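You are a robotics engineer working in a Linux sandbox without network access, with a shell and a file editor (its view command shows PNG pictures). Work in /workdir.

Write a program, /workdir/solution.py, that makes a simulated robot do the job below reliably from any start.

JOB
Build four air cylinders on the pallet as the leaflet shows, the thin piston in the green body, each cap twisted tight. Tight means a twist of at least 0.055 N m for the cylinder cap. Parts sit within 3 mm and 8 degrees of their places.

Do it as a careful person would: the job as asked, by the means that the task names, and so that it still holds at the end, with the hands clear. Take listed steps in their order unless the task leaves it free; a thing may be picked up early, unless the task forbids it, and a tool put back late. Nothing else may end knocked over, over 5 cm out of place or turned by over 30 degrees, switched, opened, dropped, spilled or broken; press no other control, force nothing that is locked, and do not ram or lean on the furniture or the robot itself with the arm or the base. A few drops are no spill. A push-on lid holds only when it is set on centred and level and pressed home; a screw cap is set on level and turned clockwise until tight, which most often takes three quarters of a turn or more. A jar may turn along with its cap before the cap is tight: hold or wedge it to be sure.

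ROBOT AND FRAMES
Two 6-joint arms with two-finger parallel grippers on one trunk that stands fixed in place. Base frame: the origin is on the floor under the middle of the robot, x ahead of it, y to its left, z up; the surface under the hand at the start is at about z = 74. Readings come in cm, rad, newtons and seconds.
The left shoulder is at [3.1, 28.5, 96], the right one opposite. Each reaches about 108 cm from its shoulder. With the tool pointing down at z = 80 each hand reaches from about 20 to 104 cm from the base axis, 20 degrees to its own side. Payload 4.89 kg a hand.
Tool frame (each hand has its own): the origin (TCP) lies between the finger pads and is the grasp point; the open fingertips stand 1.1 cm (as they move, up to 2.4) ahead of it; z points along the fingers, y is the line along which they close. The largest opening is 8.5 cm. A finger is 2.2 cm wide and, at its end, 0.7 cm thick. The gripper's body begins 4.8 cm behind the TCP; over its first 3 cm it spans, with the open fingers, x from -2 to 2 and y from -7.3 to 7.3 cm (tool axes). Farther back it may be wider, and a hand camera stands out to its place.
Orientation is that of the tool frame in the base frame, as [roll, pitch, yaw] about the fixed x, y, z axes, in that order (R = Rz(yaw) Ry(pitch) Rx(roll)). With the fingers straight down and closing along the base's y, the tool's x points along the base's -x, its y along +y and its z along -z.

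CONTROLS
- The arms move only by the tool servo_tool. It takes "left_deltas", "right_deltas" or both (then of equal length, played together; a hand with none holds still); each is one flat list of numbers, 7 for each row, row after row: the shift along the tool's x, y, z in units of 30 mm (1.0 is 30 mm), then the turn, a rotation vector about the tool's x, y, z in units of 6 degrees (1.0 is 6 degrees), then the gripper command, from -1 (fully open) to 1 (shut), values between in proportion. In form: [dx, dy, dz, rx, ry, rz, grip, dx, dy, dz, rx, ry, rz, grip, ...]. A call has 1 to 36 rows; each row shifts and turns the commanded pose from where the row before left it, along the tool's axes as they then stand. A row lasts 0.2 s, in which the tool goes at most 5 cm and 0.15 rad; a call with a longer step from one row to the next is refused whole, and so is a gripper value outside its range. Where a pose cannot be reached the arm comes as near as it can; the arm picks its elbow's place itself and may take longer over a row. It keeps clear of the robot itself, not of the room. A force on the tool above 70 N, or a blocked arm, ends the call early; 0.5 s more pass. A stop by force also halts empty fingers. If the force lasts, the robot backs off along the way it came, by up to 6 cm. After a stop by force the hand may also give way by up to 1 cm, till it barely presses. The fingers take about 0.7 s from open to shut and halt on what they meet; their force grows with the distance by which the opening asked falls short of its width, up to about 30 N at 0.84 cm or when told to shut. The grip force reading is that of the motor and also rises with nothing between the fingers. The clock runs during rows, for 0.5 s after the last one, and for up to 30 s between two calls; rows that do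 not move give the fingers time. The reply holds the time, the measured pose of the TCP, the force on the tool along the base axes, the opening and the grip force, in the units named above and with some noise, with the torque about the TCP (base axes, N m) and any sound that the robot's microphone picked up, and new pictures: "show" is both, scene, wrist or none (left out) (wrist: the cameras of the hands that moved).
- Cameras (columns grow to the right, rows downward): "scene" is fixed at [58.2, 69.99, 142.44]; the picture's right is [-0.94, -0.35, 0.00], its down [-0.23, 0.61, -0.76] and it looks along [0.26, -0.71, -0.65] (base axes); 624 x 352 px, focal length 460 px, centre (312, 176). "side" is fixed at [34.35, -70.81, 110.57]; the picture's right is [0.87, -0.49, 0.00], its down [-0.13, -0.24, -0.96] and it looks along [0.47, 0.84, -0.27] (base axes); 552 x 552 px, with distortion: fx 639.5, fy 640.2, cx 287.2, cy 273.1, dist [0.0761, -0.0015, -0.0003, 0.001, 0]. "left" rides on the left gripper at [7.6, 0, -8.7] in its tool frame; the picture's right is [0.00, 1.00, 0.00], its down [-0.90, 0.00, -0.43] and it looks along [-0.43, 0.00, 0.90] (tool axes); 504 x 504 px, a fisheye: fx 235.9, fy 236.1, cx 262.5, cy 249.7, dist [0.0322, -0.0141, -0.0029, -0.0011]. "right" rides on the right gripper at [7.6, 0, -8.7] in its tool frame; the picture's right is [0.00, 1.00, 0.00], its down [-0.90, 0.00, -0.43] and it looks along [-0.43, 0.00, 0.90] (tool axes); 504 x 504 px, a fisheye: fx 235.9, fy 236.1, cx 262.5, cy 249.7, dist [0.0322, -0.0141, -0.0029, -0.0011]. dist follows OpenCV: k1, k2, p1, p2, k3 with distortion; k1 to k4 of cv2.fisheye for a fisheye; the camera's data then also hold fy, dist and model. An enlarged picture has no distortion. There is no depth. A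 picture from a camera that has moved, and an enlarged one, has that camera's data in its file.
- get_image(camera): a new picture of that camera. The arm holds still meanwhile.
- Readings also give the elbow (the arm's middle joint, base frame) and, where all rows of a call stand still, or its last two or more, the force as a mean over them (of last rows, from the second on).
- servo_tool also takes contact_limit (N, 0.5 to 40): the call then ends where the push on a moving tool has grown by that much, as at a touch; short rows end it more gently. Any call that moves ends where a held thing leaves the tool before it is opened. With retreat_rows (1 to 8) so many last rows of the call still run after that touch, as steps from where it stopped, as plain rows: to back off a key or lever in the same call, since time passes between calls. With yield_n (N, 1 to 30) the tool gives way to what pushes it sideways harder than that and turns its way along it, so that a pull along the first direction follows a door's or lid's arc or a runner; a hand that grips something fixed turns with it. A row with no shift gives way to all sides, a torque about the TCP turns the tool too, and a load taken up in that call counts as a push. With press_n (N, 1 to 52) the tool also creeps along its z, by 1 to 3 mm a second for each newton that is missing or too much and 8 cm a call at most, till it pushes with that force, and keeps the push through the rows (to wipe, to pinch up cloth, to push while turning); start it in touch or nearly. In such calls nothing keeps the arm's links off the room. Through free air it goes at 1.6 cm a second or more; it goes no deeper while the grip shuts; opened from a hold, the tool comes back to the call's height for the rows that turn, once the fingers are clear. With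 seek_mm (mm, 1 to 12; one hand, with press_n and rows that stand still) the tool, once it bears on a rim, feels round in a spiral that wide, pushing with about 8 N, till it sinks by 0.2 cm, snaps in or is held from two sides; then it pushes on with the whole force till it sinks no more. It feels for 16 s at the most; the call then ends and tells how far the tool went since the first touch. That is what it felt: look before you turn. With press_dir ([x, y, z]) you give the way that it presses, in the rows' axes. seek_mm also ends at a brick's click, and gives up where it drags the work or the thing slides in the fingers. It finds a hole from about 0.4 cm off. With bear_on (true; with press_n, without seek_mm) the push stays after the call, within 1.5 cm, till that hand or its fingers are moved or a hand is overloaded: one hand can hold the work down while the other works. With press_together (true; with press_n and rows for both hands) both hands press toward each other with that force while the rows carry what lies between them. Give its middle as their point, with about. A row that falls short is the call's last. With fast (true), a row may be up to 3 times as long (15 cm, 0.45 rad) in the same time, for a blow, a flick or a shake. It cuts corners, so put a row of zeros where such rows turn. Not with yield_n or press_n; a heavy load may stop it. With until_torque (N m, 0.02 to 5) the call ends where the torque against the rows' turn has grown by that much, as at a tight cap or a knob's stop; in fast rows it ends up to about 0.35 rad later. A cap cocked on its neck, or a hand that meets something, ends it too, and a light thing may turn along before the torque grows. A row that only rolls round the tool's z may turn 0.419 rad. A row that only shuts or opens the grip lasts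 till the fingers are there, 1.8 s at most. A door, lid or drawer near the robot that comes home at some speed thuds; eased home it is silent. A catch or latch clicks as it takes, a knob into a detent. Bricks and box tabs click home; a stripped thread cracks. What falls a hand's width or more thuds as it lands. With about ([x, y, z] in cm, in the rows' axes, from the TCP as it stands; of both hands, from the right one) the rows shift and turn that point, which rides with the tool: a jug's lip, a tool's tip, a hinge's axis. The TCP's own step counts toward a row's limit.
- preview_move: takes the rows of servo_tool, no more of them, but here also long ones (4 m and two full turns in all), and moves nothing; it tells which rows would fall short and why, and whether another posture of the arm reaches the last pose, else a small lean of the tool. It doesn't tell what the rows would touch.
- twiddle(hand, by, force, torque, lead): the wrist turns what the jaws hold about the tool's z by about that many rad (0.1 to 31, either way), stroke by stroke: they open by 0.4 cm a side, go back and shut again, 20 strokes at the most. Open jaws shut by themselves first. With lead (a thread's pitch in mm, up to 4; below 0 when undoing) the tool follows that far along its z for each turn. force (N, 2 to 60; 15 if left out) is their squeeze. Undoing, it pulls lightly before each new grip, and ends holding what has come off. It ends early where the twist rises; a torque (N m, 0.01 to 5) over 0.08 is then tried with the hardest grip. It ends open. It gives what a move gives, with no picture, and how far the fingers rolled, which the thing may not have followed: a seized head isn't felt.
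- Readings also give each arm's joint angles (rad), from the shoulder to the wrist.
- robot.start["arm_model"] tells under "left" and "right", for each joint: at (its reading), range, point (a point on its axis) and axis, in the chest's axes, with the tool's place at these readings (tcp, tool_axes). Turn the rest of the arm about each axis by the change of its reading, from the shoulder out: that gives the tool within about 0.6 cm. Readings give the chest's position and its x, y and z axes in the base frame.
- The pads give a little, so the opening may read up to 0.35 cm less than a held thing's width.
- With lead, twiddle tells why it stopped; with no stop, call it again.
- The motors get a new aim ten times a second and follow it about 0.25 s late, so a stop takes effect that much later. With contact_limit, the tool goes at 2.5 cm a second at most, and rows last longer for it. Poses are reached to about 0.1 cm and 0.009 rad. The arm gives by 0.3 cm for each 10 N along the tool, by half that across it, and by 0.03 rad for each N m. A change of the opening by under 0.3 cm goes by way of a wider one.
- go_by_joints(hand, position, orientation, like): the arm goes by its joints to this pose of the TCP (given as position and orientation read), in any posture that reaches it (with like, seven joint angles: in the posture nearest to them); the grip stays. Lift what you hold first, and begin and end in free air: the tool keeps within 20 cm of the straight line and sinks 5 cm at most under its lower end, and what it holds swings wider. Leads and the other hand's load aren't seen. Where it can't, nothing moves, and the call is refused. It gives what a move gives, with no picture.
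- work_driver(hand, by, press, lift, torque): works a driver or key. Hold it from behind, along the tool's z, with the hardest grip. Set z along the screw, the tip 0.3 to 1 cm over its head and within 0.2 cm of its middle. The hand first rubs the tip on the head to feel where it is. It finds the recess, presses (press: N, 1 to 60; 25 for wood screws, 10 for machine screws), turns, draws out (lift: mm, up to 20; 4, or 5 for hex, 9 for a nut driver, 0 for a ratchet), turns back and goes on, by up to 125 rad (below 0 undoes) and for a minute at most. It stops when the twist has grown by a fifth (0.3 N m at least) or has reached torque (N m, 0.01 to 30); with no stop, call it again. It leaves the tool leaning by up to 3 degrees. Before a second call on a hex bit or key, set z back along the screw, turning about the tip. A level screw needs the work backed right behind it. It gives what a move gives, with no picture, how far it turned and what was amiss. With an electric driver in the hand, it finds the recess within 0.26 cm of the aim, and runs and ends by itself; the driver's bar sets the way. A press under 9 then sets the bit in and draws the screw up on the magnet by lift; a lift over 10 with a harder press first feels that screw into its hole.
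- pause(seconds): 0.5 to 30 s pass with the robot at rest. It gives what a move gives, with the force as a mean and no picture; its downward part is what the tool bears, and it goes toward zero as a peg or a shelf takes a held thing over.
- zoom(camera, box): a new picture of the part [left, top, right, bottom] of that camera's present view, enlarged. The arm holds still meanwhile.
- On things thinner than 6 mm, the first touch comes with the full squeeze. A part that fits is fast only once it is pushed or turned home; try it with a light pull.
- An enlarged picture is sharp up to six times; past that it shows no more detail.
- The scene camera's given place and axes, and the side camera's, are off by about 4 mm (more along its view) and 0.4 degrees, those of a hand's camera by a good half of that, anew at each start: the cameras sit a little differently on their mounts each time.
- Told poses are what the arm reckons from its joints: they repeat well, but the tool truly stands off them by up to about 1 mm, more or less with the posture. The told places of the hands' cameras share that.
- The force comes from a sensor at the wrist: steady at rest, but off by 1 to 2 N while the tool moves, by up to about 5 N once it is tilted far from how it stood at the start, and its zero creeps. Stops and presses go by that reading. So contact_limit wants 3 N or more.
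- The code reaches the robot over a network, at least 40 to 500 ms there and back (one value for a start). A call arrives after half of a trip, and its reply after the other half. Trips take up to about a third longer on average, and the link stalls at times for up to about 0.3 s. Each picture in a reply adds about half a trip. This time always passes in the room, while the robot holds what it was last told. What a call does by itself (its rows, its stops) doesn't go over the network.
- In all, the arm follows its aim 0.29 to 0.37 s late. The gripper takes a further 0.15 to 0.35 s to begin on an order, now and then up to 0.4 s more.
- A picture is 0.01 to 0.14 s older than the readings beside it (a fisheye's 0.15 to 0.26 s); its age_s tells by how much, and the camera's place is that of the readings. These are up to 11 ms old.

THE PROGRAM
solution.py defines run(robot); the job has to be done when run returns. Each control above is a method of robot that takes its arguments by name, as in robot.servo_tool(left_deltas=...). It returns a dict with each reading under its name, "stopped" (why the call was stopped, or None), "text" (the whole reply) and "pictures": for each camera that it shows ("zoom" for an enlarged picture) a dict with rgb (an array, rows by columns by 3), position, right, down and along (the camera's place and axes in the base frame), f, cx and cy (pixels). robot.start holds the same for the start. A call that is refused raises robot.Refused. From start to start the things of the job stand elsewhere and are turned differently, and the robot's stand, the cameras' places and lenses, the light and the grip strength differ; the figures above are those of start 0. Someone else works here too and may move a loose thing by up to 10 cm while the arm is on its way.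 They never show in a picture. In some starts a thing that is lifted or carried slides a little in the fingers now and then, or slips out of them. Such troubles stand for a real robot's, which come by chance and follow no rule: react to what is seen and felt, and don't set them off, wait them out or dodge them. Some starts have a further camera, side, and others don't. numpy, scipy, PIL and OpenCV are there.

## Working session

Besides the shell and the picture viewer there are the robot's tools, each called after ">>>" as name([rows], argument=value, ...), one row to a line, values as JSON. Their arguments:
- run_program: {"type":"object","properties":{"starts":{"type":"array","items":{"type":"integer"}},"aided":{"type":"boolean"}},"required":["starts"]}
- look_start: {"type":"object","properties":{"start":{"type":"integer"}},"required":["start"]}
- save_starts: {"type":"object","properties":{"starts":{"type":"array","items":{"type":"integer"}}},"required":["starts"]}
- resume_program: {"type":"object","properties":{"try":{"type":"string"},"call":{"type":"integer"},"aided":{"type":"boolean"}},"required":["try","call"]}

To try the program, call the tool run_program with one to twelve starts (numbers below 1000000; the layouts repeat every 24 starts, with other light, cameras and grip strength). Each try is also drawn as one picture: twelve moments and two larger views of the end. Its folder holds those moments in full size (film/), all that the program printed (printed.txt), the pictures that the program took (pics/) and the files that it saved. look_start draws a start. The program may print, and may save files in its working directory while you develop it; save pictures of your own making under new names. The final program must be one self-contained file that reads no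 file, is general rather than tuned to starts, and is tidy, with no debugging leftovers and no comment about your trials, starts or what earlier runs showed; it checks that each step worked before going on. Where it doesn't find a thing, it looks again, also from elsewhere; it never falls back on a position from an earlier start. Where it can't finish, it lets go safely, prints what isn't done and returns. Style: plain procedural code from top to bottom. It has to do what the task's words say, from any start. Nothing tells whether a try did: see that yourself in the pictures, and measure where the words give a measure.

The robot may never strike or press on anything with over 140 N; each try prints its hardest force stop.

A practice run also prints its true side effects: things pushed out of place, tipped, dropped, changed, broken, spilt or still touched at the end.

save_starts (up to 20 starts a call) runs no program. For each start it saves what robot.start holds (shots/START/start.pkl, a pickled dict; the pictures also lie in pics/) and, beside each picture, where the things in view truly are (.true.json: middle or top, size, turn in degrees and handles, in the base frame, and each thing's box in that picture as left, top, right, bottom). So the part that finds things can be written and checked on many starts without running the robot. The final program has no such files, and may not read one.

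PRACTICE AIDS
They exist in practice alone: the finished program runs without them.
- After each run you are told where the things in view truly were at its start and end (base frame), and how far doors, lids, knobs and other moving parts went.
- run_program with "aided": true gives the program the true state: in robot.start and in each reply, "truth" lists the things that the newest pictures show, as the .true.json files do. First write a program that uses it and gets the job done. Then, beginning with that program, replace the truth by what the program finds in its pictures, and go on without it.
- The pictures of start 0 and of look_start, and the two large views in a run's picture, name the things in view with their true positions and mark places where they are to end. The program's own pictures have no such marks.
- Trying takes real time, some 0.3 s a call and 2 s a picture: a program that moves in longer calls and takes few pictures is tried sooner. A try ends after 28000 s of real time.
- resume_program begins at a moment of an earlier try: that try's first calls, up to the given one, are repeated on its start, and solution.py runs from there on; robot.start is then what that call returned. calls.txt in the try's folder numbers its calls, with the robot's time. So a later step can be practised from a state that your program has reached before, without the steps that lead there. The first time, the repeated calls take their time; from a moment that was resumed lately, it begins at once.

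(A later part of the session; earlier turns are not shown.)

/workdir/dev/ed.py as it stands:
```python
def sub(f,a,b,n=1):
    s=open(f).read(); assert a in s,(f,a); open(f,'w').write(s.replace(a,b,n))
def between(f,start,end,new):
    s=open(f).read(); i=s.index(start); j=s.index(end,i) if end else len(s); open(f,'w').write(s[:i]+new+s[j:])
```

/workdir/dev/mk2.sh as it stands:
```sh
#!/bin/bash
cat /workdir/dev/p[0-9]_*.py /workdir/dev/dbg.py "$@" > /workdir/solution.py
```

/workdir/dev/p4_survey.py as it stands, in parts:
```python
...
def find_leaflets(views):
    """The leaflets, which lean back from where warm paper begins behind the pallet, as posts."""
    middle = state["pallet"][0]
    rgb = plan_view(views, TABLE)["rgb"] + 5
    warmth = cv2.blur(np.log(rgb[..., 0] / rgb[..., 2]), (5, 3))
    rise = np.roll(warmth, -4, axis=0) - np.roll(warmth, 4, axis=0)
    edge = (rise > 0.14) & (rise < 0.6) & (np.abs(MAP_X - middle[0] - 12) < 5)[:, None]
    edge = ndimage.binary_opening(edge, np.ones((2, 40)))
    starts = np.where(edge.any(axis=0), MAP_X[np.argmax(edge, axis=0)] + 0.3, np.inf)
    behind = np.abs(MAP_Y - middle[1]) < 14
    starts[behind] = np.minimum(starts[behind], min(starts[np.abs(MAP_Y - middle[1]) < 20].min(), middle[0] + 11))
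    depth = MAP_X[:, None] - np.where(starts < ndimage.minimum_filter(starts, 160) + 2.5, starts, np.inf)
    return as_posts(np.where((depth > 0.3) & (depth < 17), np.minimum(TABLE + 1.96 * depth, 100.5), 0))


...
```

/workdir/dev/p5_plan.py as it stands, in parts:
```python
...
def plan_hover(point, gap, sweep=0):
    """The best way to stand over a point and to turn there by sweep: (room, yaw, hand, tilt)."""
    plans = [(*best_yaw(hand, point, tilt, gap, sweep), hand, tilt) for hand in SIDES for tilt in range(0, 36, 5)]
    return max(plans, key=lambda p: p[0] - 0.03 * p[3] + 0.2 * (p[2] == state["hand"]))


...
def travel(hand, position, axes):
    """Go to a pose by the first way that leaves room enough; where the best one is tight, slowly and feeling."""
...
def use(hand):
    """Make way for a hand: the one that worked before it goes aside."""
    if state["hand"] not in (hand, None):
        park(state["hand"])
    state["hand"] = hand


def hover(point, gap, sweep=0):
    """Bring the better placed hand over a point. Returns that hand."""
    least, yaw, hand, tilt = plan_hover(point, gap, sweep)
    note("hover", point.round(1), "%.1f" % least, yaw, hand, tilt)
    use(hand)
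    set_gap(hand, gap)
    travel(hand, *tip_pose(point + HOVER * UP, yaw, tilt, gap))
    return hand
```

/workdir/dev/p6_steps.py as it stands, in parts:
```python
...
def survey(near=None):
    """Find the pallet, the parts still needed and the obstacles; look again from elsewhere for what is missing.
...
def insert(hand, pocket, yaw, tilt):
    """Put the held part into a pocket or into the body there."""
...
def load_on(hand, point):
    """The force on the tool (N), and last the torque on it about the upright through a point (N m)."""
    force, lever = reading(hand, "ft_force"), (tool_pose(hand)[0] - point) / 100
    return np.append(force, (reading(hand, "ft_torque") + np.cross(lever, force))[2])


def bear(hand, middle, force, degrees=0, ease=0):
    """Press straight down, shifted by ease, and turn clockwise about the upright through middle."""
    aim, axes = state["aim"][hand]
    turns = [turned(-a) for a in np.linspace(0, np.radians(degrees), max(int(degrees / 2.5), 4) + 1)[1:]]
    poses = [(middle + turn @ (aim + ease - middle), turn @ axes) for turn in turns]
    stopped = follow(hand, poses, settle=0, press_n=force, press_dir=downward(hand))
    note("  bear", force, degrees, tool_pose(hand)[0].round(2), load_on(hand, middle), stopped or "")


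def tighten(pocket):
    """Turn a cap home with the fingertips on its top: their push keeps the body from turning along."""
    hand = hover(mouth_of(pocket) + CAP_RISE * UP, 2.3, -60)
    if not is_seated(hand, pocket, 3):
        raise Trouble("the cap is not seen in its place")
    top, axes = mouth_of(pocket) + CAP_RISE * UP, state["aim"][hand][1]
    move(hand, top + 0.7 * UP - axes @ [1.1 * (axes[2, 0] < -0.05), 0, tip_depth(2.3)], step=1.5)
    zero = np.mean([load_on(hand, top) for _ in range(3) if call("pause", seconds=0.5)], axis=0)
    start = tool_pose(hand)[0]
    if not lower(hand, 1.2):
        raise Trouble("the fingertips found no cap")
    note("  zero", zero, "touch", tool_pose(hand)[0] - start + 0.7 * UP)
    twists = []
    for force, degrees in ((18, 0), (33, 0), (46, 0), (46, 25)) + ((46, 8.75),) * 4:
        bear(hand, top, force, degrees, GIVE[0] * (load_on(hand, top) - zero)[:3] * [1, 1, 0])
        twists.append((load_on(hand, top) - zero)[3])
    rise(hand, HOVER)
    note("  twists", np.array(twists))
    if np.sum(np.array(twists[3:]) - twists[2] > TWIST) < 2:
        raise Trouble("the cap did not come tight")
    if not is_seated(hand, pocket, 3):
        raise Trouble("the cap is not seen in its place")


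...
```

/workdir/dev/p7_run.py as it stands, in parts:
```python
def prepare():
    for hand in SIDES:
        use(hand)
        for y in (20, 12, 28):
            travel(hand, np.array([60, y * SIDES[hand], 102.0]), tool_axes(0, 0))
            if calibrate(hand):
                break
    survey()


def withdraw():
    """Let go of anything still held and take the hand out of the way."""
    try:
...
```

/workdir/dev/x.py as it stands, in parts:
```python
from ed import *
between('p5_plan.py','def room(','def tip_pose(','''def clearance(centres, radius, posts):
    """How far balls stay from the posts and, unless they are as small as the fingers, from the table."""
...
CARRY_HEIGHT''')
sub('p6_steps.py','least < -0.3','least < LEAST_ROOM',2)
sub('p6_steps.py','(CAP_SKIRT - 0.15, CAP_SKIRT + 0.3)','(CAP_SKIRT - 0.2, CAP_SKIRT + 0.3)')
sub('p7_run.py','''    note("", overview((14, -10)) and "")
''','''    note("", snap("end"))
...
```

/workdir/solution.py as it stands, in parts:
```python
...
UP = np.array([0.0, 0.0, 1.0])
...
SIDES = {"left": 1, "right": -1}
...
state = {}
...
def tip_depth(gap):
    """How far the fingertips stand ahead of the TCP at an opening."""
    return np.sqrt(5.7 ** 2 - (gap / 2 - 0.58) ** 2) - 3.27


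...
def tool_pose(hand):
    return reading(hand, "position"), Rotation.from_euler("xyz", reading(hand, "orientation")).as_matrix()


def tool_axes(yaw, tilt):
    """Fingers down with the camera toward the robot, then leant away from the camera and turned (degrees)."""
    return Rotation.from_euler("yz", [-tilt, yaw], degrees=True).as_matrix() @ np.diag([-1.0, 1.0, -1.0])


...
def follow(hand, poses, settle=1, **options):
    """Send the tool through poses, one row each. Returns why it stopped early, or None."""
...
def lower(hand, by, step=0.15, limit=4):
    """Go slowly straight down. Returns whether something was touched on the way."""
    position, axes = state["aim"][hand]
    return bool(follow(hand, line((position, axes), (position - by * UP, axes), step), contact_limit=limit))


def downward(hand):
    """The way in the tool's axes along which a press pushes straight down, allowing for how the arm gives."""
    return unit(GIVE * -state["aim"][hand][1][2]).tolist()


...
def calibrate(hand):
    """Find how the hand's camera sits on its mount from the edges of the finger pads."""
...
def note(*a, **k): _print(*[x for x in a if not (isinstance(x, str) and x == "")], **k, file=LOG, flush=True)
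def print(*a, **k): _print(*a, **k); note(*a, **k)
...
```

```bash
cd /workdir/dev; cat > /tmp/e.py <<'EOF'
import sys; sys.path.insert(0, "/workdir/dev")
from ed import *
sub("p4_survey.py", '''    rise = np.roll(warmth, -4, axis=0) - np.roll(warmth, 4, axis=0)
    edge = (rise > 0.14) & (rise < 0.6) &''', '''    change = np.roll(warmth, -4, axis=0) - np.roll(warmth, 4, axis=0)
    edge = (change > 0.14) & (change < 0.6) &''')
sub("p5_plan.py", '''    least, yaw, hand, tilt = plan_hover(point, gap, sweep)
    note("hover", point.round(1), "%.1f" % least, yaw, hand, tilt)
''', '''    _, yaw, hand, tilt = plan_hover(point, gap, sweep)
    note("hover", point.round(1), "%.1f" % _, yaw, hand, tilt)
''')
sub("p6_steps.py", '''    stopped = follow(hand, poses, settle=0, press_n=force, press_dir=downward(hand))
    note("  bear", force, degrees, tool_pose(hand)[0].round(2), load_on(hand, middle), stopped or "")
''', '''    follow(hand, poses, settle=0, press_n=force, press_dir=downward(hand))
    note("  bear", force, degrees, tool_pose(hand)[0].round(2), load_on(hand, middle), state["now"]["stopped"] or "")
''')
sub("p6_steps.py", '''    start = tool_pose(hand)[0]
    if not lower(hand, 1.2):''', '''    if not lower(hand, 1.2):''')
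sub("p6_steps.py", '''    note("  zero", zero, "touch", tool_pose(hand)[0] - start + 0.7 * UP)
''', '''    note("  zero", zero, "touch", tool_pose(hand)[0] + axes @ [1.1 * (axes[2, 0] < -0.05), 0, tip_depth(2.3)] - top)
''')
sub("p7_run.py", '''def prepare():
    for hand in SIDES:
        use(hand)
        for y in (20, 12, 28):
            travel(hand, np.array([60, y * SIDES[hand], 102.0]), tool_axes(0, 0))
            if calibrate(hand):
                break
    survey()
''', '''def prepare():
    """Calibrate both hand cameras, each before another background if need be, and survey the table."""
    for hand in SIDES:
        use(hand)
        for y in (20, 12, 28):
            travel(hand, np.array([60, y * SIDES[hand], 102.0]), tool_axes(0, 0))
            if calibrate(hand):
                break
        else:
            print(f"The {hand} camera could not be calibrated; its given place is used.")
    survey()
''')
EOF
python3 /tmp/e.py && cd .. && dev/mk2.sh && python3 -c "import ast;ast.parse(open('solution.py').read())" && echo ok
```

```text
ok
```

>>> run_program(starts=[96,97,98,99,100,101,102,103,104,105,106,107])

```text
start 96: the program ran to its end; ended at 847 s after 418 calls; force stops 0; side effects: none; picture: runs/031_start96/film.png
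truly, at the start (base frame, cm): assembly pallet middle [86.1, 4.3, 76.0], turned -3.0 degrees; wide-bore cylinder body middle [79.8, 21.0, 75.2], turned -180.0 degrees; wide piston middle [76.0, -0.9, 75.0], turned 28.0 degrees; coil spring middle [75.0, -6.7, 74.7], turned -164.0 degrees; narrow-bore cylinder body middle [70.8, 21.3, 75.1], turned -1.0 degrees; thin piston middle [99.0, 27.4, 75.0], turned 6.0 degrees; coil spring middle [90.8, 18.0, 74.7], turned -93.0 degrees; wide-bore cylinder body middle [69.5, 8.5, 75.2], turned 21.0 degrees; wide piston middle [72.8, 31.3, 75.0], turned 113.0 degrees; coil spring middle [75.3, 13.1, 74.7], turned 69.0 degrees; wide-bore cylinder body middle [88.8, 27.5, 75.2], turned -82.0 degrees; wide piston middle [68.6, 26.4, 75.0], turned -11.0 degrees; coil spring middle [71.4, -6.0, 74.7], turned 150.0 degrees; cylinder cap middle [83.8, -10.0, 74.4], turned 140.0 degrees; cylinder cap middle [77.1, -21.1, 74.4], turned -144.0 degrees; cylinder cap middle [69.0, -12.8, 74.4], turned 57.0 degrees
truly, at the end (base frame, cm): assembly pallet middle [86.2, 4.3, 76.0], turned -4.0 degrees; wide-bore cylinder body middle [82.5, -1.3, 78.7], turned 132.0 degrees; wide piston middle [89.1, -1.7, 78.8], turned -5.0 degrees; coil spring middle [89.1, -1.7, 78.9], turned 143.0 degrees; narrow-bore cylinder body middle [83.2, 10.2, 78.6], turned -30.0 degrees; thin piston middle [83.3, 10.2, 78.8], turned -2.0 degrees; wide-bore cylinder body middle [89.1, -1.7, 78.7], turned -28.0 degrees; wide piston middle [89.8, 9.9, 78.8], turned 24.0 degrees; coil spring middle [89.8, 9.9, 78.9], turned 23.0 degrees; wide-bore cylinder body middle [89.8, 9.8, 78.7], turned -131.0 degrees; wide piston middle [82.5, -1.3, 78.8], turned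 -50.0 degrees; coil spring middle [82.6, -1.3, 78.9], turned 96.0 degrees; cylinder cap middle [83.2, 10.2, 79.7], turned 41.0 degrees; cylinder cap middle [82.5, -1.3, 80.0], turned 126.0 degrees; cylinder cap middle [89.8, 9.8, 80.0], turned -18.0 degrees; cylinder cap middle [89.1, -1.7, 80.0], turned -121.0 degrees
#9 #10 #11 #12 #13 #14 #15 #16 #17 #18 #19 #20 #21 #22 #23 #24 #25 #26 #27 #28 #29 #30 #31 #32 #33 #34 #35 #36 #37 #38 #39 #40 #41 #42 #43 #44 #45 #46 #47 #48 #49 #50 #51 #52 #53 #54 #55 #56 #57 #58 #59 #60 #61 #62 #63 #64 #65 #66 #67 #68 #69 #70 #71 #72 #73 #74 #75 #76 #77 #78 #79 #80 #81 #82 #83 #84 #85 #86 #87 #88 #89 #90 #91 #92 #93 #94 #95 #96 Cylinder 1 (orange body): done.
Cylinder 2 (silver body): done.
Cylinder 3 (green body): done.
Cylinder 4 (orange body): done.

start 97: the program ran to its end; ended at 700 s after 416 calls; force stops 0; side effects: none; picture: runs/031_start97/film.png
truly, at the start (base frame, cm): assembly pallet middle [85.7, 10.6, 76.0], turned -3.0 degrees; wide-bore cylinder body middle [75.2, 32.5, 75.2], turned -64.0 degrees; wide piston middle [85.9, 31.2, 75.0], turned -42.0 degrees; coil spring middle [67.6, 13.2, 74.7], turned 140.0 degrees; narrow-bore cylinder body middle [93.5, 33.9, 75.1], turned 77.0 degrees; thin piston middle [63.6, 14.1, 75.0], turned -126.0 degrees; coil spring middle [91.7, -10.4, 74.7], turned 96.0 degrees; wide-bore cylinder body middle [81.6, 24.6, 75.2], turned 54.0 degrees; wide piston middle [65.1, 3.0, 75.0], turned 25.0 degrees; coil spring middle [68.5, 25.6, 74.7], turned 67.0 degrees; wide-bore cylinder body middle [67.1, 35.1, 75.2], turned -53.0 degrees; wide piston middle [73.3, 5.9, 75.0], turned 46.0 degrees; coil spring middle [83.5, -11.1, 74.7], turned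 8.0 degrees; cylinder cap middle [73.6, 25.6, 74.4], turned 82.0 degrees; cylinder cap middle [70.2, -7.0, 74.4], turned -175.0 degrees; cylinder cap middle [88.2, -17.9, 74.4], turned -131.0 degrees
truly, at the end (base frame, cm): assembly pallet middle [85.7, 10.5, 76.0], turned -3.0 degrees; wide-bore cylinder body middle [82.1, 4.9, 78.7], turned -113.0 degrees; wide piston middle [89.3, 16.1, 78.8], turned -85.0 degrees; coil spring middle [89.4, 16.2, 78.9], turned 97.0 degrees; narrow-bore cylinder body middle [82.7, 16.5, 78.6], turned 48.0 degrees; thin piston middle [82.7, 16.5, 78.8], turned -173.0 degrees; coil spring middle [82.1, 4.9, 78.9], turned 52.0 degrees; wide-bore cylinder body middle [88.7, 4.6, 78.7], turned 46.0 degrees; wide piston middle [88.6, 4.6, 78.8], turned -12.0 degrees; coil spring middle [82.7, 16.5, 78.9], turned 18.0 degrees; wide-bore cylinder body middle [89.3, 16.1, 78.7], turned -101.0 degrees; wide piston middle [82.1, 4.9, 78.8], turned -19.0 degrees; coil spring middle [88.6, 4.5, 78.9], turned -38.0 degrees; cylinder cap middle [82.7, 16.5, 79.7], turned 7.0 degrees; cylinder cap middle [89.3, 16.1, 80.0], turned 111.0 degrees; cylinder cap middle [88.7, 4.6, 80.0], turned -170.0 degrees
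#9 #10 #11 #12 #13 #14 #15 #16 #17 #18 #19 #20 #21 #22 #23 #24 #25 #26 #27 #28 #29 #30 #31 #32 #33 #34 #35 #36 #37 #38 #39 #40 #41 #42 #43 #44 #45 #46 #47 #48 #49 #50 #51 #52 #53 #54 #55 #56 #57 #58 #59 #60 #61 #62 #63 #64 #65 #66 #67 #68 #69 #70 #71 #72 #73 #74 #75 #76 #77 #78 #79 #80 #81 #82 #83 #84 #85 #86 #87 #88 #89 #90 #91 #92 #93 #94 #95 #96 Cylinder 1 (orange body): done.
Cylinder 2 (silver body): done.
Cylinder 3 (green body): done.
Cylinder 4 (orange body): done.

start 98: the program ran to its end; ended at 817 s after 453 calls; force stops 0; side effects: none; picture: runs/031_start98/film.png
truly, at the start (base frame, cm): assembly pallet middle [80.6, 13.6, 76.0], turned 3.0 degrees; wide-bore cylinder body middle [69.5, 33.7, 75.2], turned 104.0 degrees; wide piston middle [83.9, 32.2, 75.0], turned 144.0 degrees; coil spring middle [64.4, 4.6, 74.7], turned -112.0 degrees; narrow-bore cylinder body middle [78.3, 32.1, 75.1], turned -61.0 degrees; thin piston middle [71.0, 22.1, 75.0], turned -83.0 degrees; coil spring middle [70.0, 12.6, 74.7], turned -34.0 degrees; wide-bore cylinder body middle [65.3, 22.0, 75.2], turned -36.0 degrees; wide piston middle [78.3, 41.2, 75.0], turned 141.0 degrees; coil spring middle [69.8, 1.5, 74.7], turned -129.0 degrees; wide-bore cylinder body middle [63.3, 35.5, 75.2], turned -82.0 degrees; wide piston middle [67.4, 8.3, 75.0], turned 108.0 degrees; coil spring middle [62.3, 14.9, 74.7], turned 66.0 degrees; cylinder cap middle [67.9, -4.4, 74.4], turned -3.0 degrees; cylinder cap middle [85.1, -7.2, 74.4], turned 101.0 degrees; cylinder cap middle [75.6, -4.1, 74.4], turned -94.0 degrees
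truly, at the end (base frame, cm): assembly pallet middle [80.7, 13.6, 76.0], turned 3.0 degrees; wide-bore cylinder body middle [77.7, 7.7, 78.7], turned 0.0 degrees; wide piston middle [84.2, 8.2, 78.8], turned 95.0 degrees; coil spring middle [84.3, 8.2, 78.9], turned -161.0 degrees; narrow-bore cylinder body middle [77.1, 19.2, 78.6], turned -110.0 degrees; thin piston middle [77.1, 19.3, 78.8], turned -120.0 degrees; coil spring middle [77.1, 19.2, 78.9], turned -82.0 degrees; wide-bore cylinder body middle [84.3, 8.1, 78.7], turned -85.0 degrees; wide piston middle [83.6, 19.6, 78.8], turned 47.0 degrees; coil spring middle [77.7, 7.7, 78.9], turned 130.0 degrees; wide-bore cylinder body middle [83.7, 19.6, 78.7], turned -128.0 degrees; wide piston middle [77.6, 7.7, 78.8], turned 3.0 degrees; coil spring middle [83.7, 19.5, 78.9], turned 20.0 degrees; cylinder cap middle [77.1, 19.2, 79.7], turned -78.0 degrees; cylinder cap middle [84.3, 8.1, 80.0], turned 31.0 degrees; cylinder cap middle [83.7, 19.6, 80.0], turned -165.0 degrees
#9 #10 #11 #12 #13 #14 #15 #16 #17 #18 #19 #20 #21 #22 #23 #24 #25 #26 #27 #28 #29 #30 #31 #32 #33 #34 #35 #36 #37 #38 #39 #40 #41 #42 #43 #44 #45 #46 #47 #48 #49 #50 #51 #52 #53 #54 #55 #56 #57 #58 #59 #60 #61 #62 #63 #64 #65 #66 #67 #68 #69 #70 #71 #72 #73 #74 #75 #76 #77 #78 #79 #80 #81 #82 #83 #84 #85 #86 #87 #88 #89 #90 #91 #92 #93 #94 #95 Trouble: the cap did not come tight.
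#105 #106 Cylinder 1 (orange body): done.
Cylinder 2 (silver body): done.
Cylinder 3 (green body): done.
Cylinder 4 (orange body): done.

start 99: the program ran to its end; ended at 712 s after 419 calls; force stops 0; side effects: none; picture: runs/031_start99/film.png
truly, at the start (base frame, cm): assembly pallet middle [84.3, 6.5, 76.0], turned -1.0 degrees; wide-bore cylinder body middle [71.6, 31.1, 75.2], turned 124.0 degrees; wide piston middle [65.0, -3.7, 75.0], turned -58.0 degrees; coil spring middle [64.8, 15.2, 74.7], turned 28.0 degrees; narrow-bore cylinder body middle [67.2, 4.5, 75.1], turned -99.0 degrees; thin piston middle [73.7, 37.9, 75.0], turned -68.0 degrees; coil spring middle [72.2, 13.4, 74.7], turned 131.0 degrees; wide-bore cylinder body middle [78.4, 22.4, 75.2], turned 85.0 degrees; wide piston middle [73.6, 5.7, 75.0], turned -121.0 degrees; coil spring middle [71.0, 25.7, 74.7], turned 83.0 degrees; wide-bore cylinder body middle [95.6, 31.3, 75.2], turned 115.0 degrees; wide piston middle [67.9, 10.9, 75.0], turned -97.0 degrees; coil spring middle [70.6, -2.5, 74.7], turned 38.0 degrees; cylinder cap middle [88.9, -20.5, 74.4], turned 2.0 degrees; cylinder cap middle [86.7, -14.1, 74.4], turned 18.0 degrees; cylinder cap middle [76.7, -19.3, 74.4], turned -4.0 degrees
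truly, at the end (base frame, cm): assembly pallet middle [84.4, 6.5, 76.0], turned -1.0 degrees; wide-bore cylinder body middle [80.9, 0.7, 78.7], turned 50.0 degrees; wide piston middle [87.5, 0.7, 78.8], turned -119.0 degrees; coil spring middle [87.7, 12.2, 78.9], turned -17.0 degrees; narrow-bore cylinder body middle [81.1, 12.3, 78.6], turned -146.0 degrees; thin piston middle [81.2, 12.3, 78.8], turned 176.0 degrees; coil spring middle [80.9, 0.7, 78.9], turned 80.0 degrees; wide-bore cylinder body middle [87.5, 0.7, 78.7], turned 34.0 degrees; wide piston middle [80.9, 0.8, 78.8], turned -157.0 degrees; coil spring middle [81.1, 12.3, 78.9], turned 31.0 degrees; wide-bore cylinder body middle [87.7, 12.1, 78.7], turned 125.0 degrees; wide piston middle [87.7, 12.1, 78.8], turned -166.0 degrees; coil spring middle [87.6, 0.6, 78.9], turned -15.0 degrees; cylinder cap middle [87.5, 0.7, 80.0], turned -14.0 degrees; cylinder cap middle [87.7, 12.1, 80.0], turned -37.0 degrees; cylinder cap middle [80.9, 0.7, 80.0], turned 5.0 degrees
#9 #10 #11 #12 #13 #14 #15 #16 #17 #18 #19 #20 #21 #22 #23 #24 #25 #26 #27 #28 #29 #30 #31 #32 #33 #34 #35 #36 #37 #38 #39 #40 #41 #42 #43 #44 #45 #46 #47 #48 #49 #50 #51 #52 #53 #54 #55 #56 #57 #58 #59 #60 #61 #62 #63 #64 #65 #66 #67 #68 #69 #70 #71 #72 #73 #74 #75 #76 #77 #78 #79 #80 #81 #82 #83 #84 #85 #86 #87 #88 #89 #90 #91 #92 #93 #94 #95 #96 Cylinder 1 (orange body): done.
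Cylinder 2 (silver body): done.
Cylinder 3 (green body): done.
Cylinder 4 (orange body): done.

start 100: the program ran to its end; ended at 847 s after 443 calls; force stops 0; side effects: none; picture: runs/031_start100/film.png
truly, at the start (base frame, cm): assembly pallet middle [88.4, 10.4, 76.0], turned -172.0 degrees; wide-bore cylinder body middle [74.3, 21.2, 75.2], turned 97.0 degrees; wide piston middle [76.0, 29.9, 75.0], turned 168.0 degrees; coil spring middle [85.5, -20.7, 74.7], turned 40.0 degrees; narrow-bore cylinder body middle [81.0, 32.4, 75.1], turned 88.0 degrees; thin piston middle [67.8, 3.5, 75.0], turned 21.0 degrees; coil spring middle [88.4, -4.8, 74.7], turned -102.0 degrees; wide-bore cylinder body middle [70.7, 27.9, 75.2], turned -86.0 degrees; wide piston middle [67.2, 20.8, 75.0], turned 107.0 degrees; coil spring middle [94.6, -16.5, 74.7], turned -75.0 degrees; wide-bore cylinder body middle [89.0, 29.1, 75.2], turned -9.0 degrees; wide piston middle [72.3, 5.6, 75.0], turned -89.0 degrees; coil spring middle [78.8, -13.4, 74.7], turned 68.0 degrees; cylinder cap middle [69.5, -25.1, 74.4], turned -177.0 degrees; cylinder cap middle [91.7, -26.7, 74.4], turned -57.0 degrees; cylinder cap middle [81.6, -7.9, 74.4], turned 118.0 degrees
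truly, at the end (base frame, cm): assembly pallet middle [88.5, 10.4, 76.0], turned -172.0 degrees; wide-bore cylinder body middle [85.9, 4.3, 78.7], turned 50.0 degrees; wide piston middle [90.9, 16.5, 78.8], turned 136.0 degrees; coil spring middle [85.9, 4.3, 78.9], turned -9.0 degrees; narrow-bore cylinder body middle [92.5, 5.1, 78.6], turned -21.0 degrees; thin piston middle [92.4, 5.1, 78.8], turned -41.0 degrees; coil spring middle [91.0, 16.5, 78.9], turned -150.0 degrees; wide-bore cylinder body middle [84.4, 15.6, 78.7], turned -134.0 degrees; wide piston middle [84.4, 15.6, 78.8], turned 61.0 degrees; coil spring middle [92.5, 5.1, 78.9], turned -117.0 degrees; wide-bore cylinder body middle [90.9, 16.5, 78.7], turned -57.0 degrees; wide piston middle [86.0, 4.3, 78.8], turned -134.0 degrees; coil spring middle [84.4, 15.6, 78.9], turned 20.0 degrees; cylinder cap middle [92.5, 5.1, 79.7], turned 109.0 degrees; cylinder cap middle [85.9, 4.3, 80.0], turned -50.0 degrees; cylinder cap middle [84.4, 15.6, 80.0], turned 44.0 degrees
#9 #10 #11 #12 #13 #14 #15 #16 #17 #18 #19 #20 #21 #22 #23 #24 #25 #26 #27 #28 #29 #30 #31 #32 #33 #34 Trouble: the wide piston is not where it was.
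#44 #45 #46 #47 #48 #49 #50 #51 #52 #53 #54 #55 #56 #57 #58 #59 #60 #61 #62 #63 #64 #65 #66 #67 #68 #69 #70 #71 #72 #73 #74 #75 #76 #77 #78 #79 #80 #81 #82 #83 #84 #85 #86 #87 #88 #89 #90 #91 #92 #93 #94 #95 #96 #97 #98 #99 #100 #101 #102 #103 #104 #105 #106 #107 #108 Cylinder 1 (orange body): done.
Cylinder 2 (silver body): done.
Cylinder 3 (green body): done.
Cylinder 4 (orange body): done.

start 101: the program ran to its end; ended at 777 s after 445 calls; force stops 0; side effects: none; picture: runs/031_start101/film.png
truly, at the start (base frame, cm): assembly pallet middle [80.9, 2.9, 76.0], turned 5.0 degrees; wide-bore cylinder body middle [70.4, 19.2, 75.2], turned -63.0 degrees; wide piston middle [80.8, 16.2, 75.0], turned 73.0 degrees; coil spring middle [68.1, -23.4, 74.7], turned 111.0 degrees; narrow-bore cylinder body middle [62.2, 26.2, 75.1], turned -82.0 degrees; thin piston middle [77.6, -12.1, 75.0], turned -112.0 degrees; coil spring middle [69.6, 13.3, 74.7], turned -32.0 degrees; wide-bore cylinder body middle [75.2, 31.0, 75.2], turned 93.0 degrees; wide piston middle [84.4, 27.0, 75.0], turned -3.0 degrees; coil spring middle [60.0, 3.9, 74.7], turned 152.0 degrees; wide-bore cylinder body middle [77.4, 23.6, 75.2], turned 131.0 degrees; wide piston middle [66.0, 33.0, 75.0], turned -137.0 degrees; coil spring middle [71.3, -8.9, 74.7], turned 157.0 degrees; cylinder cap middle [61.8, -11.1, 74.4], turned 119.0 degrees; cylinder cap middle [96.8, -24.1, 74.4], turned 53.0 degrees; cylinder cap middle [63.4, 19.9, 74.4], turned -171.0 degrees
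truly, at the end (base frame, cm): assembly pallet middle [80.9, 3.0, 76.0], turned 5.0 degrees; wide-bore cylinder body middle [78.2, -3.1, 78.7], turned -112.0 degrees; wide piston middle [78.1, -3.0, 78.8], turned 60.0 degrees; coil spring middle [78.0, -3.0, 78.9], turned 107.0 degrees; narrow-bore cylinder body middle [77.1, 8.4, 78.6], turned -102.0 degrees; thin piston middle [77.1, 8.4, 78.8], turned -154.0 degrees; coil spring middle [83.7, 9.0, 78.9], turned -81.0 degrees; wide-bore cylinder body middle [84.7, -2.5, 78.7], turned 5.0 degrees; wide piston middle [84.6, -2.4, 78.8], turned -57.0 degrees; coil spring middle [77.2, 8.3, 78.9], turned 99.0 degrees; wide-bore cylinder body middle [83.7, 9.0, 78.7], turned 70.0 degrees; wide piston middle [83.7, 9.0, 78.8], turned 118.0 degrees; coil spring middle [84.6, -2.5, 78.9], turned 108.0 degrees; cylinder cap middle [77.1, 8.4, 79.7], turned 44.0 degrees; cylinder cap middle [78.2, -3.1, 80.0], turned 34.0 degrees; cylinder cap middle [83.7, 9.0, 80.0], turned 115.0 degrees
#9 Trouble: the orange body is not where it was.
#19 #20 #21 #22 #23 #24 #25 #26 #27 #28 #29 #30 #31 #32 #33 #34 #35 #36 #37 #38 #39 #40 #41 #42 #43 #44 #45 #46 #47 #48 #49 #50 #51 #52 #53 #54 #55 #56 #57 #58 #59 #60 #61 #62 #63 #64 #65 #66 #67 #68 #69 #70 #71 #72 #73 #74 #75 #76 #77 #78 #79 #80 #81 #82 #83 #84 #85 #86 #87 #88 #89 #90 #91 #92 #93 #94 #95 #96 #97 #98 #99 #100 #101 #102 #103 #104 #105 #106 #107 #108 Cylinder 1 (orange body): done.
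Cylinder 2 (silver body): done.
Cylinder 3 (green body): done.
Cylinder 4 (orange body): done.

start 102: the program ran to its end; ended at 1338 s after 637 calls; force stops 0; side effects: none; picture: runs/031_start102/film.png
truly, at the start (base frame, cm): assembly pallet middle [84.3, 17.1, 76.0], turned -4.0 degrees; wide-bore cylinder body middle [67.8, 16.4, 75.2], turned -62.0 degrees; wide piston middle [70.7, 29.0, 75.0], turned 85.0 degrees; coil spring middle [67.0, 8.4, 74.7], turned 40.0 degrees; narrow-bore cylinder body middle [84.5, 43.0, 75.1], turned 98.0 degrees; thin piston middle [86.2, 29.0, 75.0], turned -109.0 degrees; coil spring middle [90.9, -11.7, 74.7], turned -78.0 degrees; wide-bore cylinder body middle [76.7, 35.7, 75.2], turned 77.0 degrees; wide piston middle [102.0, 34.4, 75.0], turned -71.0 degrees; coil spring middle [74.1, 10.8, 74.7], turned -65.0 degrees; wide-bore cylinder body middle [72.9, 45.1, 75.2], turned 25.0 degrees; wide piston middle [71.7, -3.0, 75.0], turned 163.0 degrees; coil spring middle [73.8, 21.9, 74.7], turned 93.0 degrees; cylinder cap middle [72.6, 2.7, 74.4], turned 93.0 degrees; cylinder cap middle [77.4, -4.8, 74.4], turned 130.0 degrees; cylinder cap middle [83.2, 3.5, 74.4], turned -37.0 degrees
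truly, at the end (base frame, cm): assembly pallet middle [84.4, 17.2, 76.0], turned -5.0 degrees; wide-bore cylinder body middle [80.6, 11.7, 78.7], turned -111.0 degrees; wide piston middle [80.6, 11.7, 78.8], turned 28.0 degrees; coil spring middle [80.7, 11.7, 78.9], turned 7.0 degrees; narrow-bore cylinder body middle [81.6, 23.3, 78.6], turned 49.0 degrees; thin piston middle [81.6, 23.3, 78.8], turned 133.0 degrees; coil spring middle [87.2, 11.3, 78.9], turned -15.0 degrees; wide-bore cylinder body middle [87.2, 11.3, 78.7], turned 76.0 degrees; wide piston middle [88.1, 22.7, 78.8], turned -48.0 degrees; coil spring middle [88.1, 22.7, 78.9], turned -111.0 degrees; wide-bore cylinder body middle [88.1, 22.7, 78.7], turned -23.0 degrees; wide piston middle [87.2, 11.3, 78.8], turned -172.0 degrees; coil spring middle [81.6, 23.4, 78.9], turned 51.0 degrees; cylinder cap middle [88.1, 22.7, 80.0], turned 27.0 degrees; cylinder cap middle [80.6, 11.7, 80.0], turned 56.0 degrees; cylinder cap middle [81.6, 23.3, 79.7], turned -176.0 degrees
#9 #10 #11 #12 #13 #14 #15 #16 #17 #18 #19 #20 #21 #22 #23 #24 #25 #26 #27 #28 #29 #30 #31 #32 #33 #34 #35 #36 #37 #38 #39 #40 #41 #42 #43 #44 #45 #46 #47 #48 #49 #50 #51 #52 #53 #54 #55 #56 #57 #58 #59 #60 Trouble: the left hand did not arrive (stopped in row 10 (left hand): the held thing left the tool; the commanded pose is now the measured one).
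#70 #71 #72 #73 #74 #75 #76 #77 #78 #79 #80 #81 #82 #83 #84 #85 #86 #87 #88 #89 #90 #91 #92 #93 #94 #95 #96 #97 #98 #99 #100 #101 #102 #103 #104 Trouble: the left hand did not arrive (stopped in row 9 (left hand): the held thing left the tool; the commanded pose is now the measured one).
#114 #115 #116 #117 Trouble: the cap is not where it was set down.
#127 #128 #129 #130 #131 #132 #133 #134 #135 #136 #137 #138 Trouble: the left hand did not arrive (stopped in row 11 (left hand): the held thing left the tool; the commanded pose is now the measured one).
#148 #149 Trouble: the fingers missed the cap.
#159 #160 Trouble: the fingers missed the cap.
#170 #171 Trouble: the fingers missed the cap.
Cylinder 1 (orange body): done.
Cylinder 2 (silver body): not done: cap, tightening.
Cylinder 3 (green body): done.
Cylinder 4 (orange body): done.

start 103: the program ran to its end; ended at 1564 s after 598 calls; force stops 0; side effects: none; picture: runs/031_start103/film.png
truly, at the start (base frame, cm): assembly pallet middle [88.5, 8.0, 76.0], turned 0.0 degrees; wide-bore cylinder body middle [80.5, 34.7, 75.2], turned 126.0 degrees; wide piston middle [70.5, 2.2, 75.0], turned -132.0 degrees; coil spring middle [75.0, 3.5, 74.7], turned -7.0 degrees; narrow-bore cylinder body middle [92.0, 32.7, 75.1], turned -21.0 degrees; thin piston middle [82.0, -3.8, 75.0], turned -152.0 degrees; coil spring middle [74.4, 8.9, 74.7], turned -83.0 degrees; wide-bore cylinder body middle [81.1, 23.1, 75.2], turned -107.0 degrees; wide piston middle [91.4, 24.0, 75.0], turned -17.0 degrees; coil spring middle [92.6, -15.9, 74.7], turned 159.0 degrees; wide-bore cylinder body middle [72.3, 31.6, 75.2], turned -149.0 degrees; wide piston middle [79.7, 10.9, 75.0], turned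 -18.0 degrees; coil spring middle [78.9, 5.7, 74.7], turned 76.0 degrees; cylinder cap middle [86.9, -13.7, 74.4], turned -131.0 degrees; cylinder cap middle [72.6, -6.6, 74.4], turned 10.0 degrees; cylinder cap middle [92.0, -4.8, 74.4], turned -106.0 degrees
truly, at the end (base frame, cm): assembly pallet middle [88.7, 7.9, 76.0], turned 0.0 degrees; wide-bore cylinder body middle [91.9, 13.7, 78.7], turned 78.0 degrees; wide piston middle [91.9, 2.1, 78.8], turned 163.0 degrees; coil spring middle [92.0, 2.1, 78.9], turned -63.0 degrees; narrow-bore cylinder body middle [100.2, 35.4, 75.1], turned -19.0 degrees; thin piston middle [82.0, -3.8, 75.0], turned -152.0 degrees; coil spring middle [91.9, 13.8, 78.9], turned -129.0 degrees; wide-bore cylinder body middle [92.0, 2.1, 78.7], turned -157.0 degrees; wide piston middle [91.9, 13.8, 78.8], turned -63.0 degrees; coil spring middle [92.6, -15.9, 74.7], turned 159.0 degrees; wide-bore cylinder body middle [85.4, 2.2, 78.7], turned 163.0 degrees; wide piston middle [85.4, 2.2, 78.8], turned -64.0 degrees; coil spring middle [85.4, 2.2, 78.9], turned 29.0 degrees; cylinder cap middle [92.0, 2.1, 80.0], turned 175.0 degrees; cylinder cap middle [85.4, 2.2, 80.0], turned -64.0 degrees; cylinder cap middle [91.9, 13.7, 80.0], turned 119.0 degrees
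#9 Trouble: the green body is not where it was.
#29 Trouble: no green body was found.
#49 Trouble: no green body was found.
#69 Trouble: no green body was found.
#89 Trouble: no green body was found.
#109 Trouble: no green body was found.
#129 #130 #131 #132 #133 #134 #135 #136 #137 #138 #139 #140 #141 #142 #143 #144 #145 #146 #147 #148 #149 #150 #151 #152 #153 #154 #155 #156 #157 #158 #159 #160 #161 #162 #163 #164 #165 #166 #167 #168 #169 #170 #171 #172 #173 #174 #175 #176 #177 #178 #179 #180 #181 #182 #183 #184 #185 #186 #187 #188 #189 #190 #191 #192 #193 #194 #195 #196 Cylinder 1 (orange body): done.
Cylinder 2 (silver body): done.
Cylinder 3 (green body): not done: green body, thin piston, spring, cap, tightening.
Cylinder 4 (orange body): done.

start 104: the program ran to its end; ended at 860 s after 423 calls; force stops 0; side effects: none; picture: runs/031_start104/film.png
truly, at the start (base frame, cm): assembly pallet middle [83.5, -2.0, 76.0], turned 0.0 degrees; wide-bore cylinder body middle [80.6, 20.7, 75.2], turned 15.0 degrees; wide piston middle [77.2, 14.1, 75.0], turned 100.0 degrees; coil spring middle [75.0, 10.3, 74.7], turned -23.0 degrees; narrow-bore cylinder body middle [73.3, 25.7, 75.1], turned 116.0 degrees; thin piston middle [64.9, 14.6, 75.0], turned 143.0 degrees; coil spring middle [68.2, 6.7, 74.7], turned 73.0 degrees; wide-bore cylinder body middle [94.0, 23.3, 75.2], turned 49.0 degrees; wide piston middle [73.8, 1.7, 75.0], turned 132.0 degrees; coil spring middle [68.8, -31.1, 74.7], turned -170.0 degrees; wide-bore cylinder body middle [89.9, 15.4, 75.2], turned 19.0 degrees; wide piston middle [64.7, 0.7, 75.0], turned -102.0 degrees; coil spring middle [74.7, -24.5, 74.7], turned -71.0 degrees; cylinder cap middle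 [69.3, -8.4, 74.4], turned 143.0 degrees; cylinder cap middle [71.8, -16.4, 74.4], turned 29.0 degrees; cylinder cap middle [80.7, -22.9, 74.4], turned 72.0 degrees
truly, at the end (base frame, cm): assembly pallet middle [83.6, -2.0, 76.0], turned 0.0 degrees; wide-bore cylinder body middle [86.9, 3.8, 78.7], turned -33.0 degrees; wide piston middle [86.9, 3.7, 78.8], turned 28.0 degrees; coil spring middle [86.9, 3.7, 78.9], turned -62.0 degrees; narrow-bore cylinder body middle [80.3, 3.7, 78.6], turned 27.0 degrees; thin piston middle [80.3, 3.7, 78.8], turned 96.0 degrees; coil spring middle [80.3, 3.6, 78.9], turned 27.0 degrees; wide-bore cylinder body middle [86.8, -7.8, 78.7], turned 1.0 degrees; wide piston middle [86.7, -7.8, 78.8], turned 92.0 degrees; coil spring middle [80.2, -7.6, 78.9], turned 144.0 degrees; wide-bore cylinder body middle [80.2, -7.8, 78.7], turned -29.0 degrees; wide piston middle [80.2, -7.8, 78.8], turned -155.0 degrees; coil spring middle [86.8, -7.8, 78.9], turned -123.0 degrees; cylinder cap middle [86.9, 3.8, 80.0], turned 69.0 degrees; cylinder cap middle [86.8, -7.8, 80.0], turned -45.0 degrees; cylinder cap middle [80.2, -7.8, 80.0], turned -3.0 degrees
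#9 #10 #11 #12 #13 #14 #15 #16 #17 #18 #19 #20 #21 #22 #23 #24 #25 #26 #27 #28 #29 #30 #31 #32 #33 #34 #35 #36 #37 #38 #39 #40 #41 #42 #43 #44 #45 #46 #47 #48 #49 #50 #51 #52 #53 #54 #55 #56 #57 #58 #59 #60 #61 #62 #63 #64 #65 #66 #67 #68 #69 #70 #71 #72 #73 #74 #75 #76 #77 #78 #79 #80 #81 #82 #83 #84 #85 #86 #87 #88 #89 #90 #91 #92 #93 #94 #95 #96 Cylinder 1 (orange body): done.
Cylinder 2 (silver body): done.
Cylinder 3 (green body): done.
Cylinder 4 (orange body): done.

start 105: the program ran to its end; ended at 1426 s after 691 calls; force stops 0; side effects: none; picture: runs/031_start105/film.png
truly, at the start (base frame, cm): assembly pallet middle [86.1, 15.1, 76.0], turned 1.0 degrees; wide-bore cylinder body middle [74.6, 25.7, 75.2], turned -33.0 degrees; wide piston middle [87.6, 28.4, 75.0], turned -69.0 degrees; coil spring middle [64.8, 1.9, 74.7], turned 123.0 degrees; narrow-bore cylinder body middle [91.4, 38.3, 75.1], turned 118.0 degrees; thin piston middle [69.3, 2.8, 75.0], turned -95.0 degrees; coil spring middle [88.9, -2.6, 74.7], turned 157.0 degrees; wide-bore cylinder body middle [78.9, 39.9, 75.2], turned 59.0 degrees; wide piston middle [85.5, 34.5, 75.0], turned 137.0 degrees; coil spring middle [73.0, 17.3, 74.7], turned 28.0 degrees; wide-bore cylinder body middle [66.2, 23.5, 75.2], turned 180.0 degrees; wide piston middle [66.1, -9.6, 75.0], turned 14.0 degrees; coil spring middle [72.4, -16.2, 74.7], turned -7.0 degrees; cylinder cap middle [72.2, -2.3, 74.4], turned 22.0 degrees; cylinder cap middle [72.8, 10.4, 74.4], turned -93.0 degrees; cylinder cap middle [66.0, 10.5, 74.4], turned 47.0 degrees
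truly, at the end (base frame, cm): assembly pallet middle [86.2, 15.1, 76.0], turned 1.0 degrees; wide-bore cylinder body middle [89.4, 20.9, 78.7], turned -81.0 degrees; wide piston middle [89.5, 9.5, 78.8], turned -84.0 degrees; coil spring middle [82.8, 20.9, 78.9], turned 75.0 degrees; narrow-bore cylinder body middle [82.8, 20.9, 78.6], turned 66.0 degrees; thin piston middle [82.8, 20.9, 78.8], turned -156.0 degrees; coil spring middle [89.6, 9.5, 78.9], turned 107.0 degrees; wide-bore cylinder body middle [89.6, 9.5, 78.7], turned 10.0 degrees; wide piston middle [89.3, 20.9, 78.8], turned 95.0 degrees; coil spring middle [89.4, 20.9, 78.9], turned -13.0 degrees; wide-bore cylinder body middle [83.0, 9.3, 78.7], turned 131.0 degrees; wide piston middle [83.0, 9.3, 78.8], turned -42.0 degrees; coil spring middle [83.0, 9.3, 78.9], turned 19.0 degrees; cylinder cap middle [89.6, 9.5, 80.0], turned -53.0 degrees; cylinder cap middle [82.8, 20.9, 79.7], turned 7.0 degrees; cylinder cap middle [89.4, 20.9, 80.0], turned -27.0 degrees
#9 #10 #11 #12 #13 #14 #15 #16 #17 #18 #19 #20 #21 #22 #23 #24 #25 #26 #27 #28 #29 #30 #31 #32 #33 #34 #35 #36 #37 #38 #39 #40 #41 #42 #43 #44 #45 #46 #47 #48 #49 #50 #51 #52 #53 #54 #55 #56 #57 #58 #59 #60 #61 #62 #63 #64 #65 #66 #67 #68 #69 #70 #71 #72 #73 #74 #75 #76 #77 Trouble: the left hand did not arrive (stopped in row 10 (left hand): the held thing left the tool; the commanded pose is now the measured one).
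#87 #88 #89 #90 #91 #92 #93 #94 Trouble: the left hand did not arrive (stopped in row 6 (left hand): the held thing left the tool; the commanded pose is now the measured one).
#104 #105 #106 #107 #108 #109 #110 #111 #112 #113 #114 #115 Trouble: the cap cannot be brought to its pocket.
#125 #126 #127 #128 #129 #130 #131 #132 #133 #134 #135 #136 #137 #138 #139 #140 #141 #142 #143 #144 #145 #146 #147 #148 #149 #150 #151 #152 #153 #154 #155 Cylinder 1 (orange body): done.
Cylinder 2 (silver body): done.
Cylinder 3 (green body): done.
Cylinder 4 (orange body): done.

start 106: the program ran to its end; ended at 961 s after 432 calls; force stops 0; side effects: none; picture: runs/031_start106/film.png
truly, at the start (base frame, cm): assembly pallet middle [91.4, 9.0, 76.0], turned 179.0 degrees; wide-bore cylinder body middle [75.5, 2.6, 75.2], turned 130.0 degrees; wide piston middle [75.4, -3.6, 75.0], turned 167.0 degrees; coil spring middle [80.3, 18.8, 74.7], turned -126.0 degrees; narrow-bore cylinder body middle [90.3, 26.3, 75.1], turned -17.0 degrees; thin piston middle [73.1, 12.9, 75.0], turned 173.0 degrees; coil spring middle [103.4, -22.5, 74.7], turned 56.0 degrees; wide-bore cylinder body middle [79.2, 30.5, 75.2], turned 8.0 degrees; wide piston middle [95.1, 32.3, 75.0], turned 166.0 degrees; coil spring middle [85.3, 20.5, 74.7], turned 13.0 degrees; wide-bore cylinder body middle [103.7, 29.6, 75.2], turned 55.0 degrees; wide piston middle [88.7, -6.0, 75.0], turned -39.0 degrees; coil spring middle [75.9, -22.2, 74.7], turned -137.0 degrees; cylinder cap middle [79.1, -16.0, 74.4], turned 46.0 degrees; cylinder cap middle [69.5, -12.0, 74.4], turned 19.0 degrees; cylinder cap middle [86.5, -12.3, 74.4], turned -35.0 degrees
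truly, at the end (base frame, cm): assembly pallet middle [91.5, 8.6, 76.0], turned 178.0 degrees; wide-bore cylinder body middle [75.5, 2.6, 75.2], turned 130.0 degrees; wide piston middle [75.4, -3.6, 75.0], turned 167.0 degrees; coil spring middle [94.6, 2.7, 78.9], turned -168.0 degrees; narrow-bore cylinder body middle [94.6, 2.7, 78.6], turned -94.0 degrees; thin piston middle [94.6, 2.7, 78.8], turned 136.0 degrees; coil spring middle [103.4, -22.5, 74.7], turned 56.0 degrees; wide-bore cylinder body middle [88.3, 14.5, 78.7], turned -75.0 degrees; wide piston middle [88.3, 14.4, 78.8], turned 59.0 degrees; coil spring middle [88.5, 14.5, 78.9], turned 26.0 degrees; wide-bore cylinder body middle [110.2, 27.9, 75.2], turned 56.0 degrees; wide piston middle [88.7, -6.0, 75.0], turned -39.0 degrees; coil spring middle [75.9, -22.2, 74.7], turned -137.0 degrees; cylinder cap middle [79.1, -16.0, 74.4], turned 46.0 degrees; cylinder cap middle [88.3, 14.5, 80.0], turned -56.0 degrees; cylinder cap middle [94.6, 2.7, 79.7], turned -110.0 degrees
#9 #10 #11 #12 #13 #14 Trouble: the orange body is not where it was.
#24 #25 Trouble: the orange body cannot be reached.
Trouble: the orange body cannot be reached.
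Trouble: the orange body cannot be reached.
Trouble: the orange body cannot be reached.
Trouble: the orange body cannot be reached.
Trouble: the orange body cannot be reached.
Trouble: the orange body cannot be reached.
Trouble: the orange body cannot be reached.
Trouble: the orange body cannot be reached.
Trouble: the orange body cannot be reached.
Trouble: the orange body cannot be reached.
#125 #126 #127 #128 #129 #130 #131 #132 #133 #134 #135 #136 #137 #138 #139 #140 #141 #142 #143 #144 #145 #146 #147 #148 #149 #150 #151 #152 #153 #154 #155 #156 #157 #158 #159 #160 #161 #162 #163 Cylinder 1 (orange body): not done: orange body, wide piston, spring, cap, tightening.
Cylinder 2 (silver body): done.
Cylinder 3 (green body): done.
Cylinder 4 (orange body): not done: orange body, wide piston, spring, cap, tightening.

start 107: the program ran to its end; ended at 888 s after 450 calls; force stops 0; side effects: none; picture: runs/031_start107/film.png
truly, at the start (base frame, cm): assembly pallet middle [90.7, 4.2, 76.0], turned -2.0 degrees; wide-bore cylinder body middle [87.0, 17.9, 75.2], turned -68.0 degrees; wide piston middle [80.3, 11.0, 75.0], turned -88.0 degrees; coil spring middle [80.1, -13.7, 74.7], turned -55.0 degrees; narrow-bore cylinder body middle [94.8, 30.0, 75.1], turned 45.0 degrees; thin piston middle [76.9, -6.2, 75.0], turned 60.0 degrees; coil spring middle [90.1, -28.9, 74.7], turned 15.0 degrees; wide-bore cylinder body middle [74.4, 18.6, 75.2], turned -36.0 degrees; wide piston middle [81.2, -2.3, 75.0], turned -160.0 degrees; coil spring middle [72.3, 5.2, 74.7], turned 32.0 degrees; wide-bore cylinder body middle [76.9, 28.5, 75.2], turned -56.0 degrees; wide piston middle [93.9, 19.3, 75.0], turned 10.0 degrees; coil spring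 middle [78.0, -24.1, 74.7], turned -166.0 degrees; cylinder cap middle [71.3, -11.2, 74.4], turned -72.0 degrees; cylinder cap middle [87.2, -23.0, 74.4], turned 14.0 degrees; cylinder cap middle [87.2, -9.4, 74.4], turned 154.0 degrees
truly, at the end (base frame, cm): assembly pallet middle [90.9, 4.2, 76.0], turned -3.0 degrees; wide-bore cylinder body middle [87.3, -1.3, 78.7], turned -92.0 degrees; wide piston middle [87.3, -1.2, 78.8], turned -137.0 degrees; coil spring middle [94.4, 9.8, 78.9], turned -119.0 degrees; narrow-bore cylinder body middle [87.8, 10.2, 78.6], turned 17.0 degrees; thin piston middle [87.8, 10.2, 78.8], turned -10.0 degrees; coil spring middle [93.9, -1.8, 78.9], turned 62.0 degrees; wide-bore cylinder body middle [93.9, -1.7, 78.7], turned -100.0 degrees; wide piston middle [93.9, -1.7, 78.8], turned 154.0 degrees; coil spring middle [87.7, 10.2, 78.9], turned -12.0 degrees; wide-bore cylinder body middle [94.4, 9.8, 78.7], turned -103.0 degrees; wide piston middle [94.4, 9.8, 78.8], turned -51.0 degrees; coil spring middle [87.3, -1.2, 78.9], turned -172.0 degrees; cylinder cap middle [87.3, -1.3, 80.0], turned -146.0 degrees; cylinder cap middle [93.9, -1.7, 80.0], turned 5.0 degrees; cylinder cap middle [94.4, 9.8, 80.0], turned 150.0 degrees
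#9 #10 #11 #12 #13 #14 #15 #16 #17 #18 #19 #20 #21 #22 #23 #24 #25 #26 #27 #28 #29 #30 Trouble: the thin piston is not where it was.
#40 #41 #42 #43 #44 #45 #46 #47 #48 #49 #50 #51 #52 #53 #54 #55 #56 #57 #58 #59 #60 #61 #62 #63 #64 #65 #66 #67 #68 #69 #70 #71 #72 #73 #74 #75 #76 #77 #78 #79 #80 #81 #82 #83 #84 #85 #86 #87 #88 #89 #90 #91 #92 #93 #94 #95 #96 #97 #98 #99 #100 #101 #102 #103 #104 #105 #106 #107 #108 #109 Cylinder 1 (orange body): done.
Cylinder 2 (silver body): done.
Cylinder 3 (green body): done.
Cylinder 4 (orange body): done.
```

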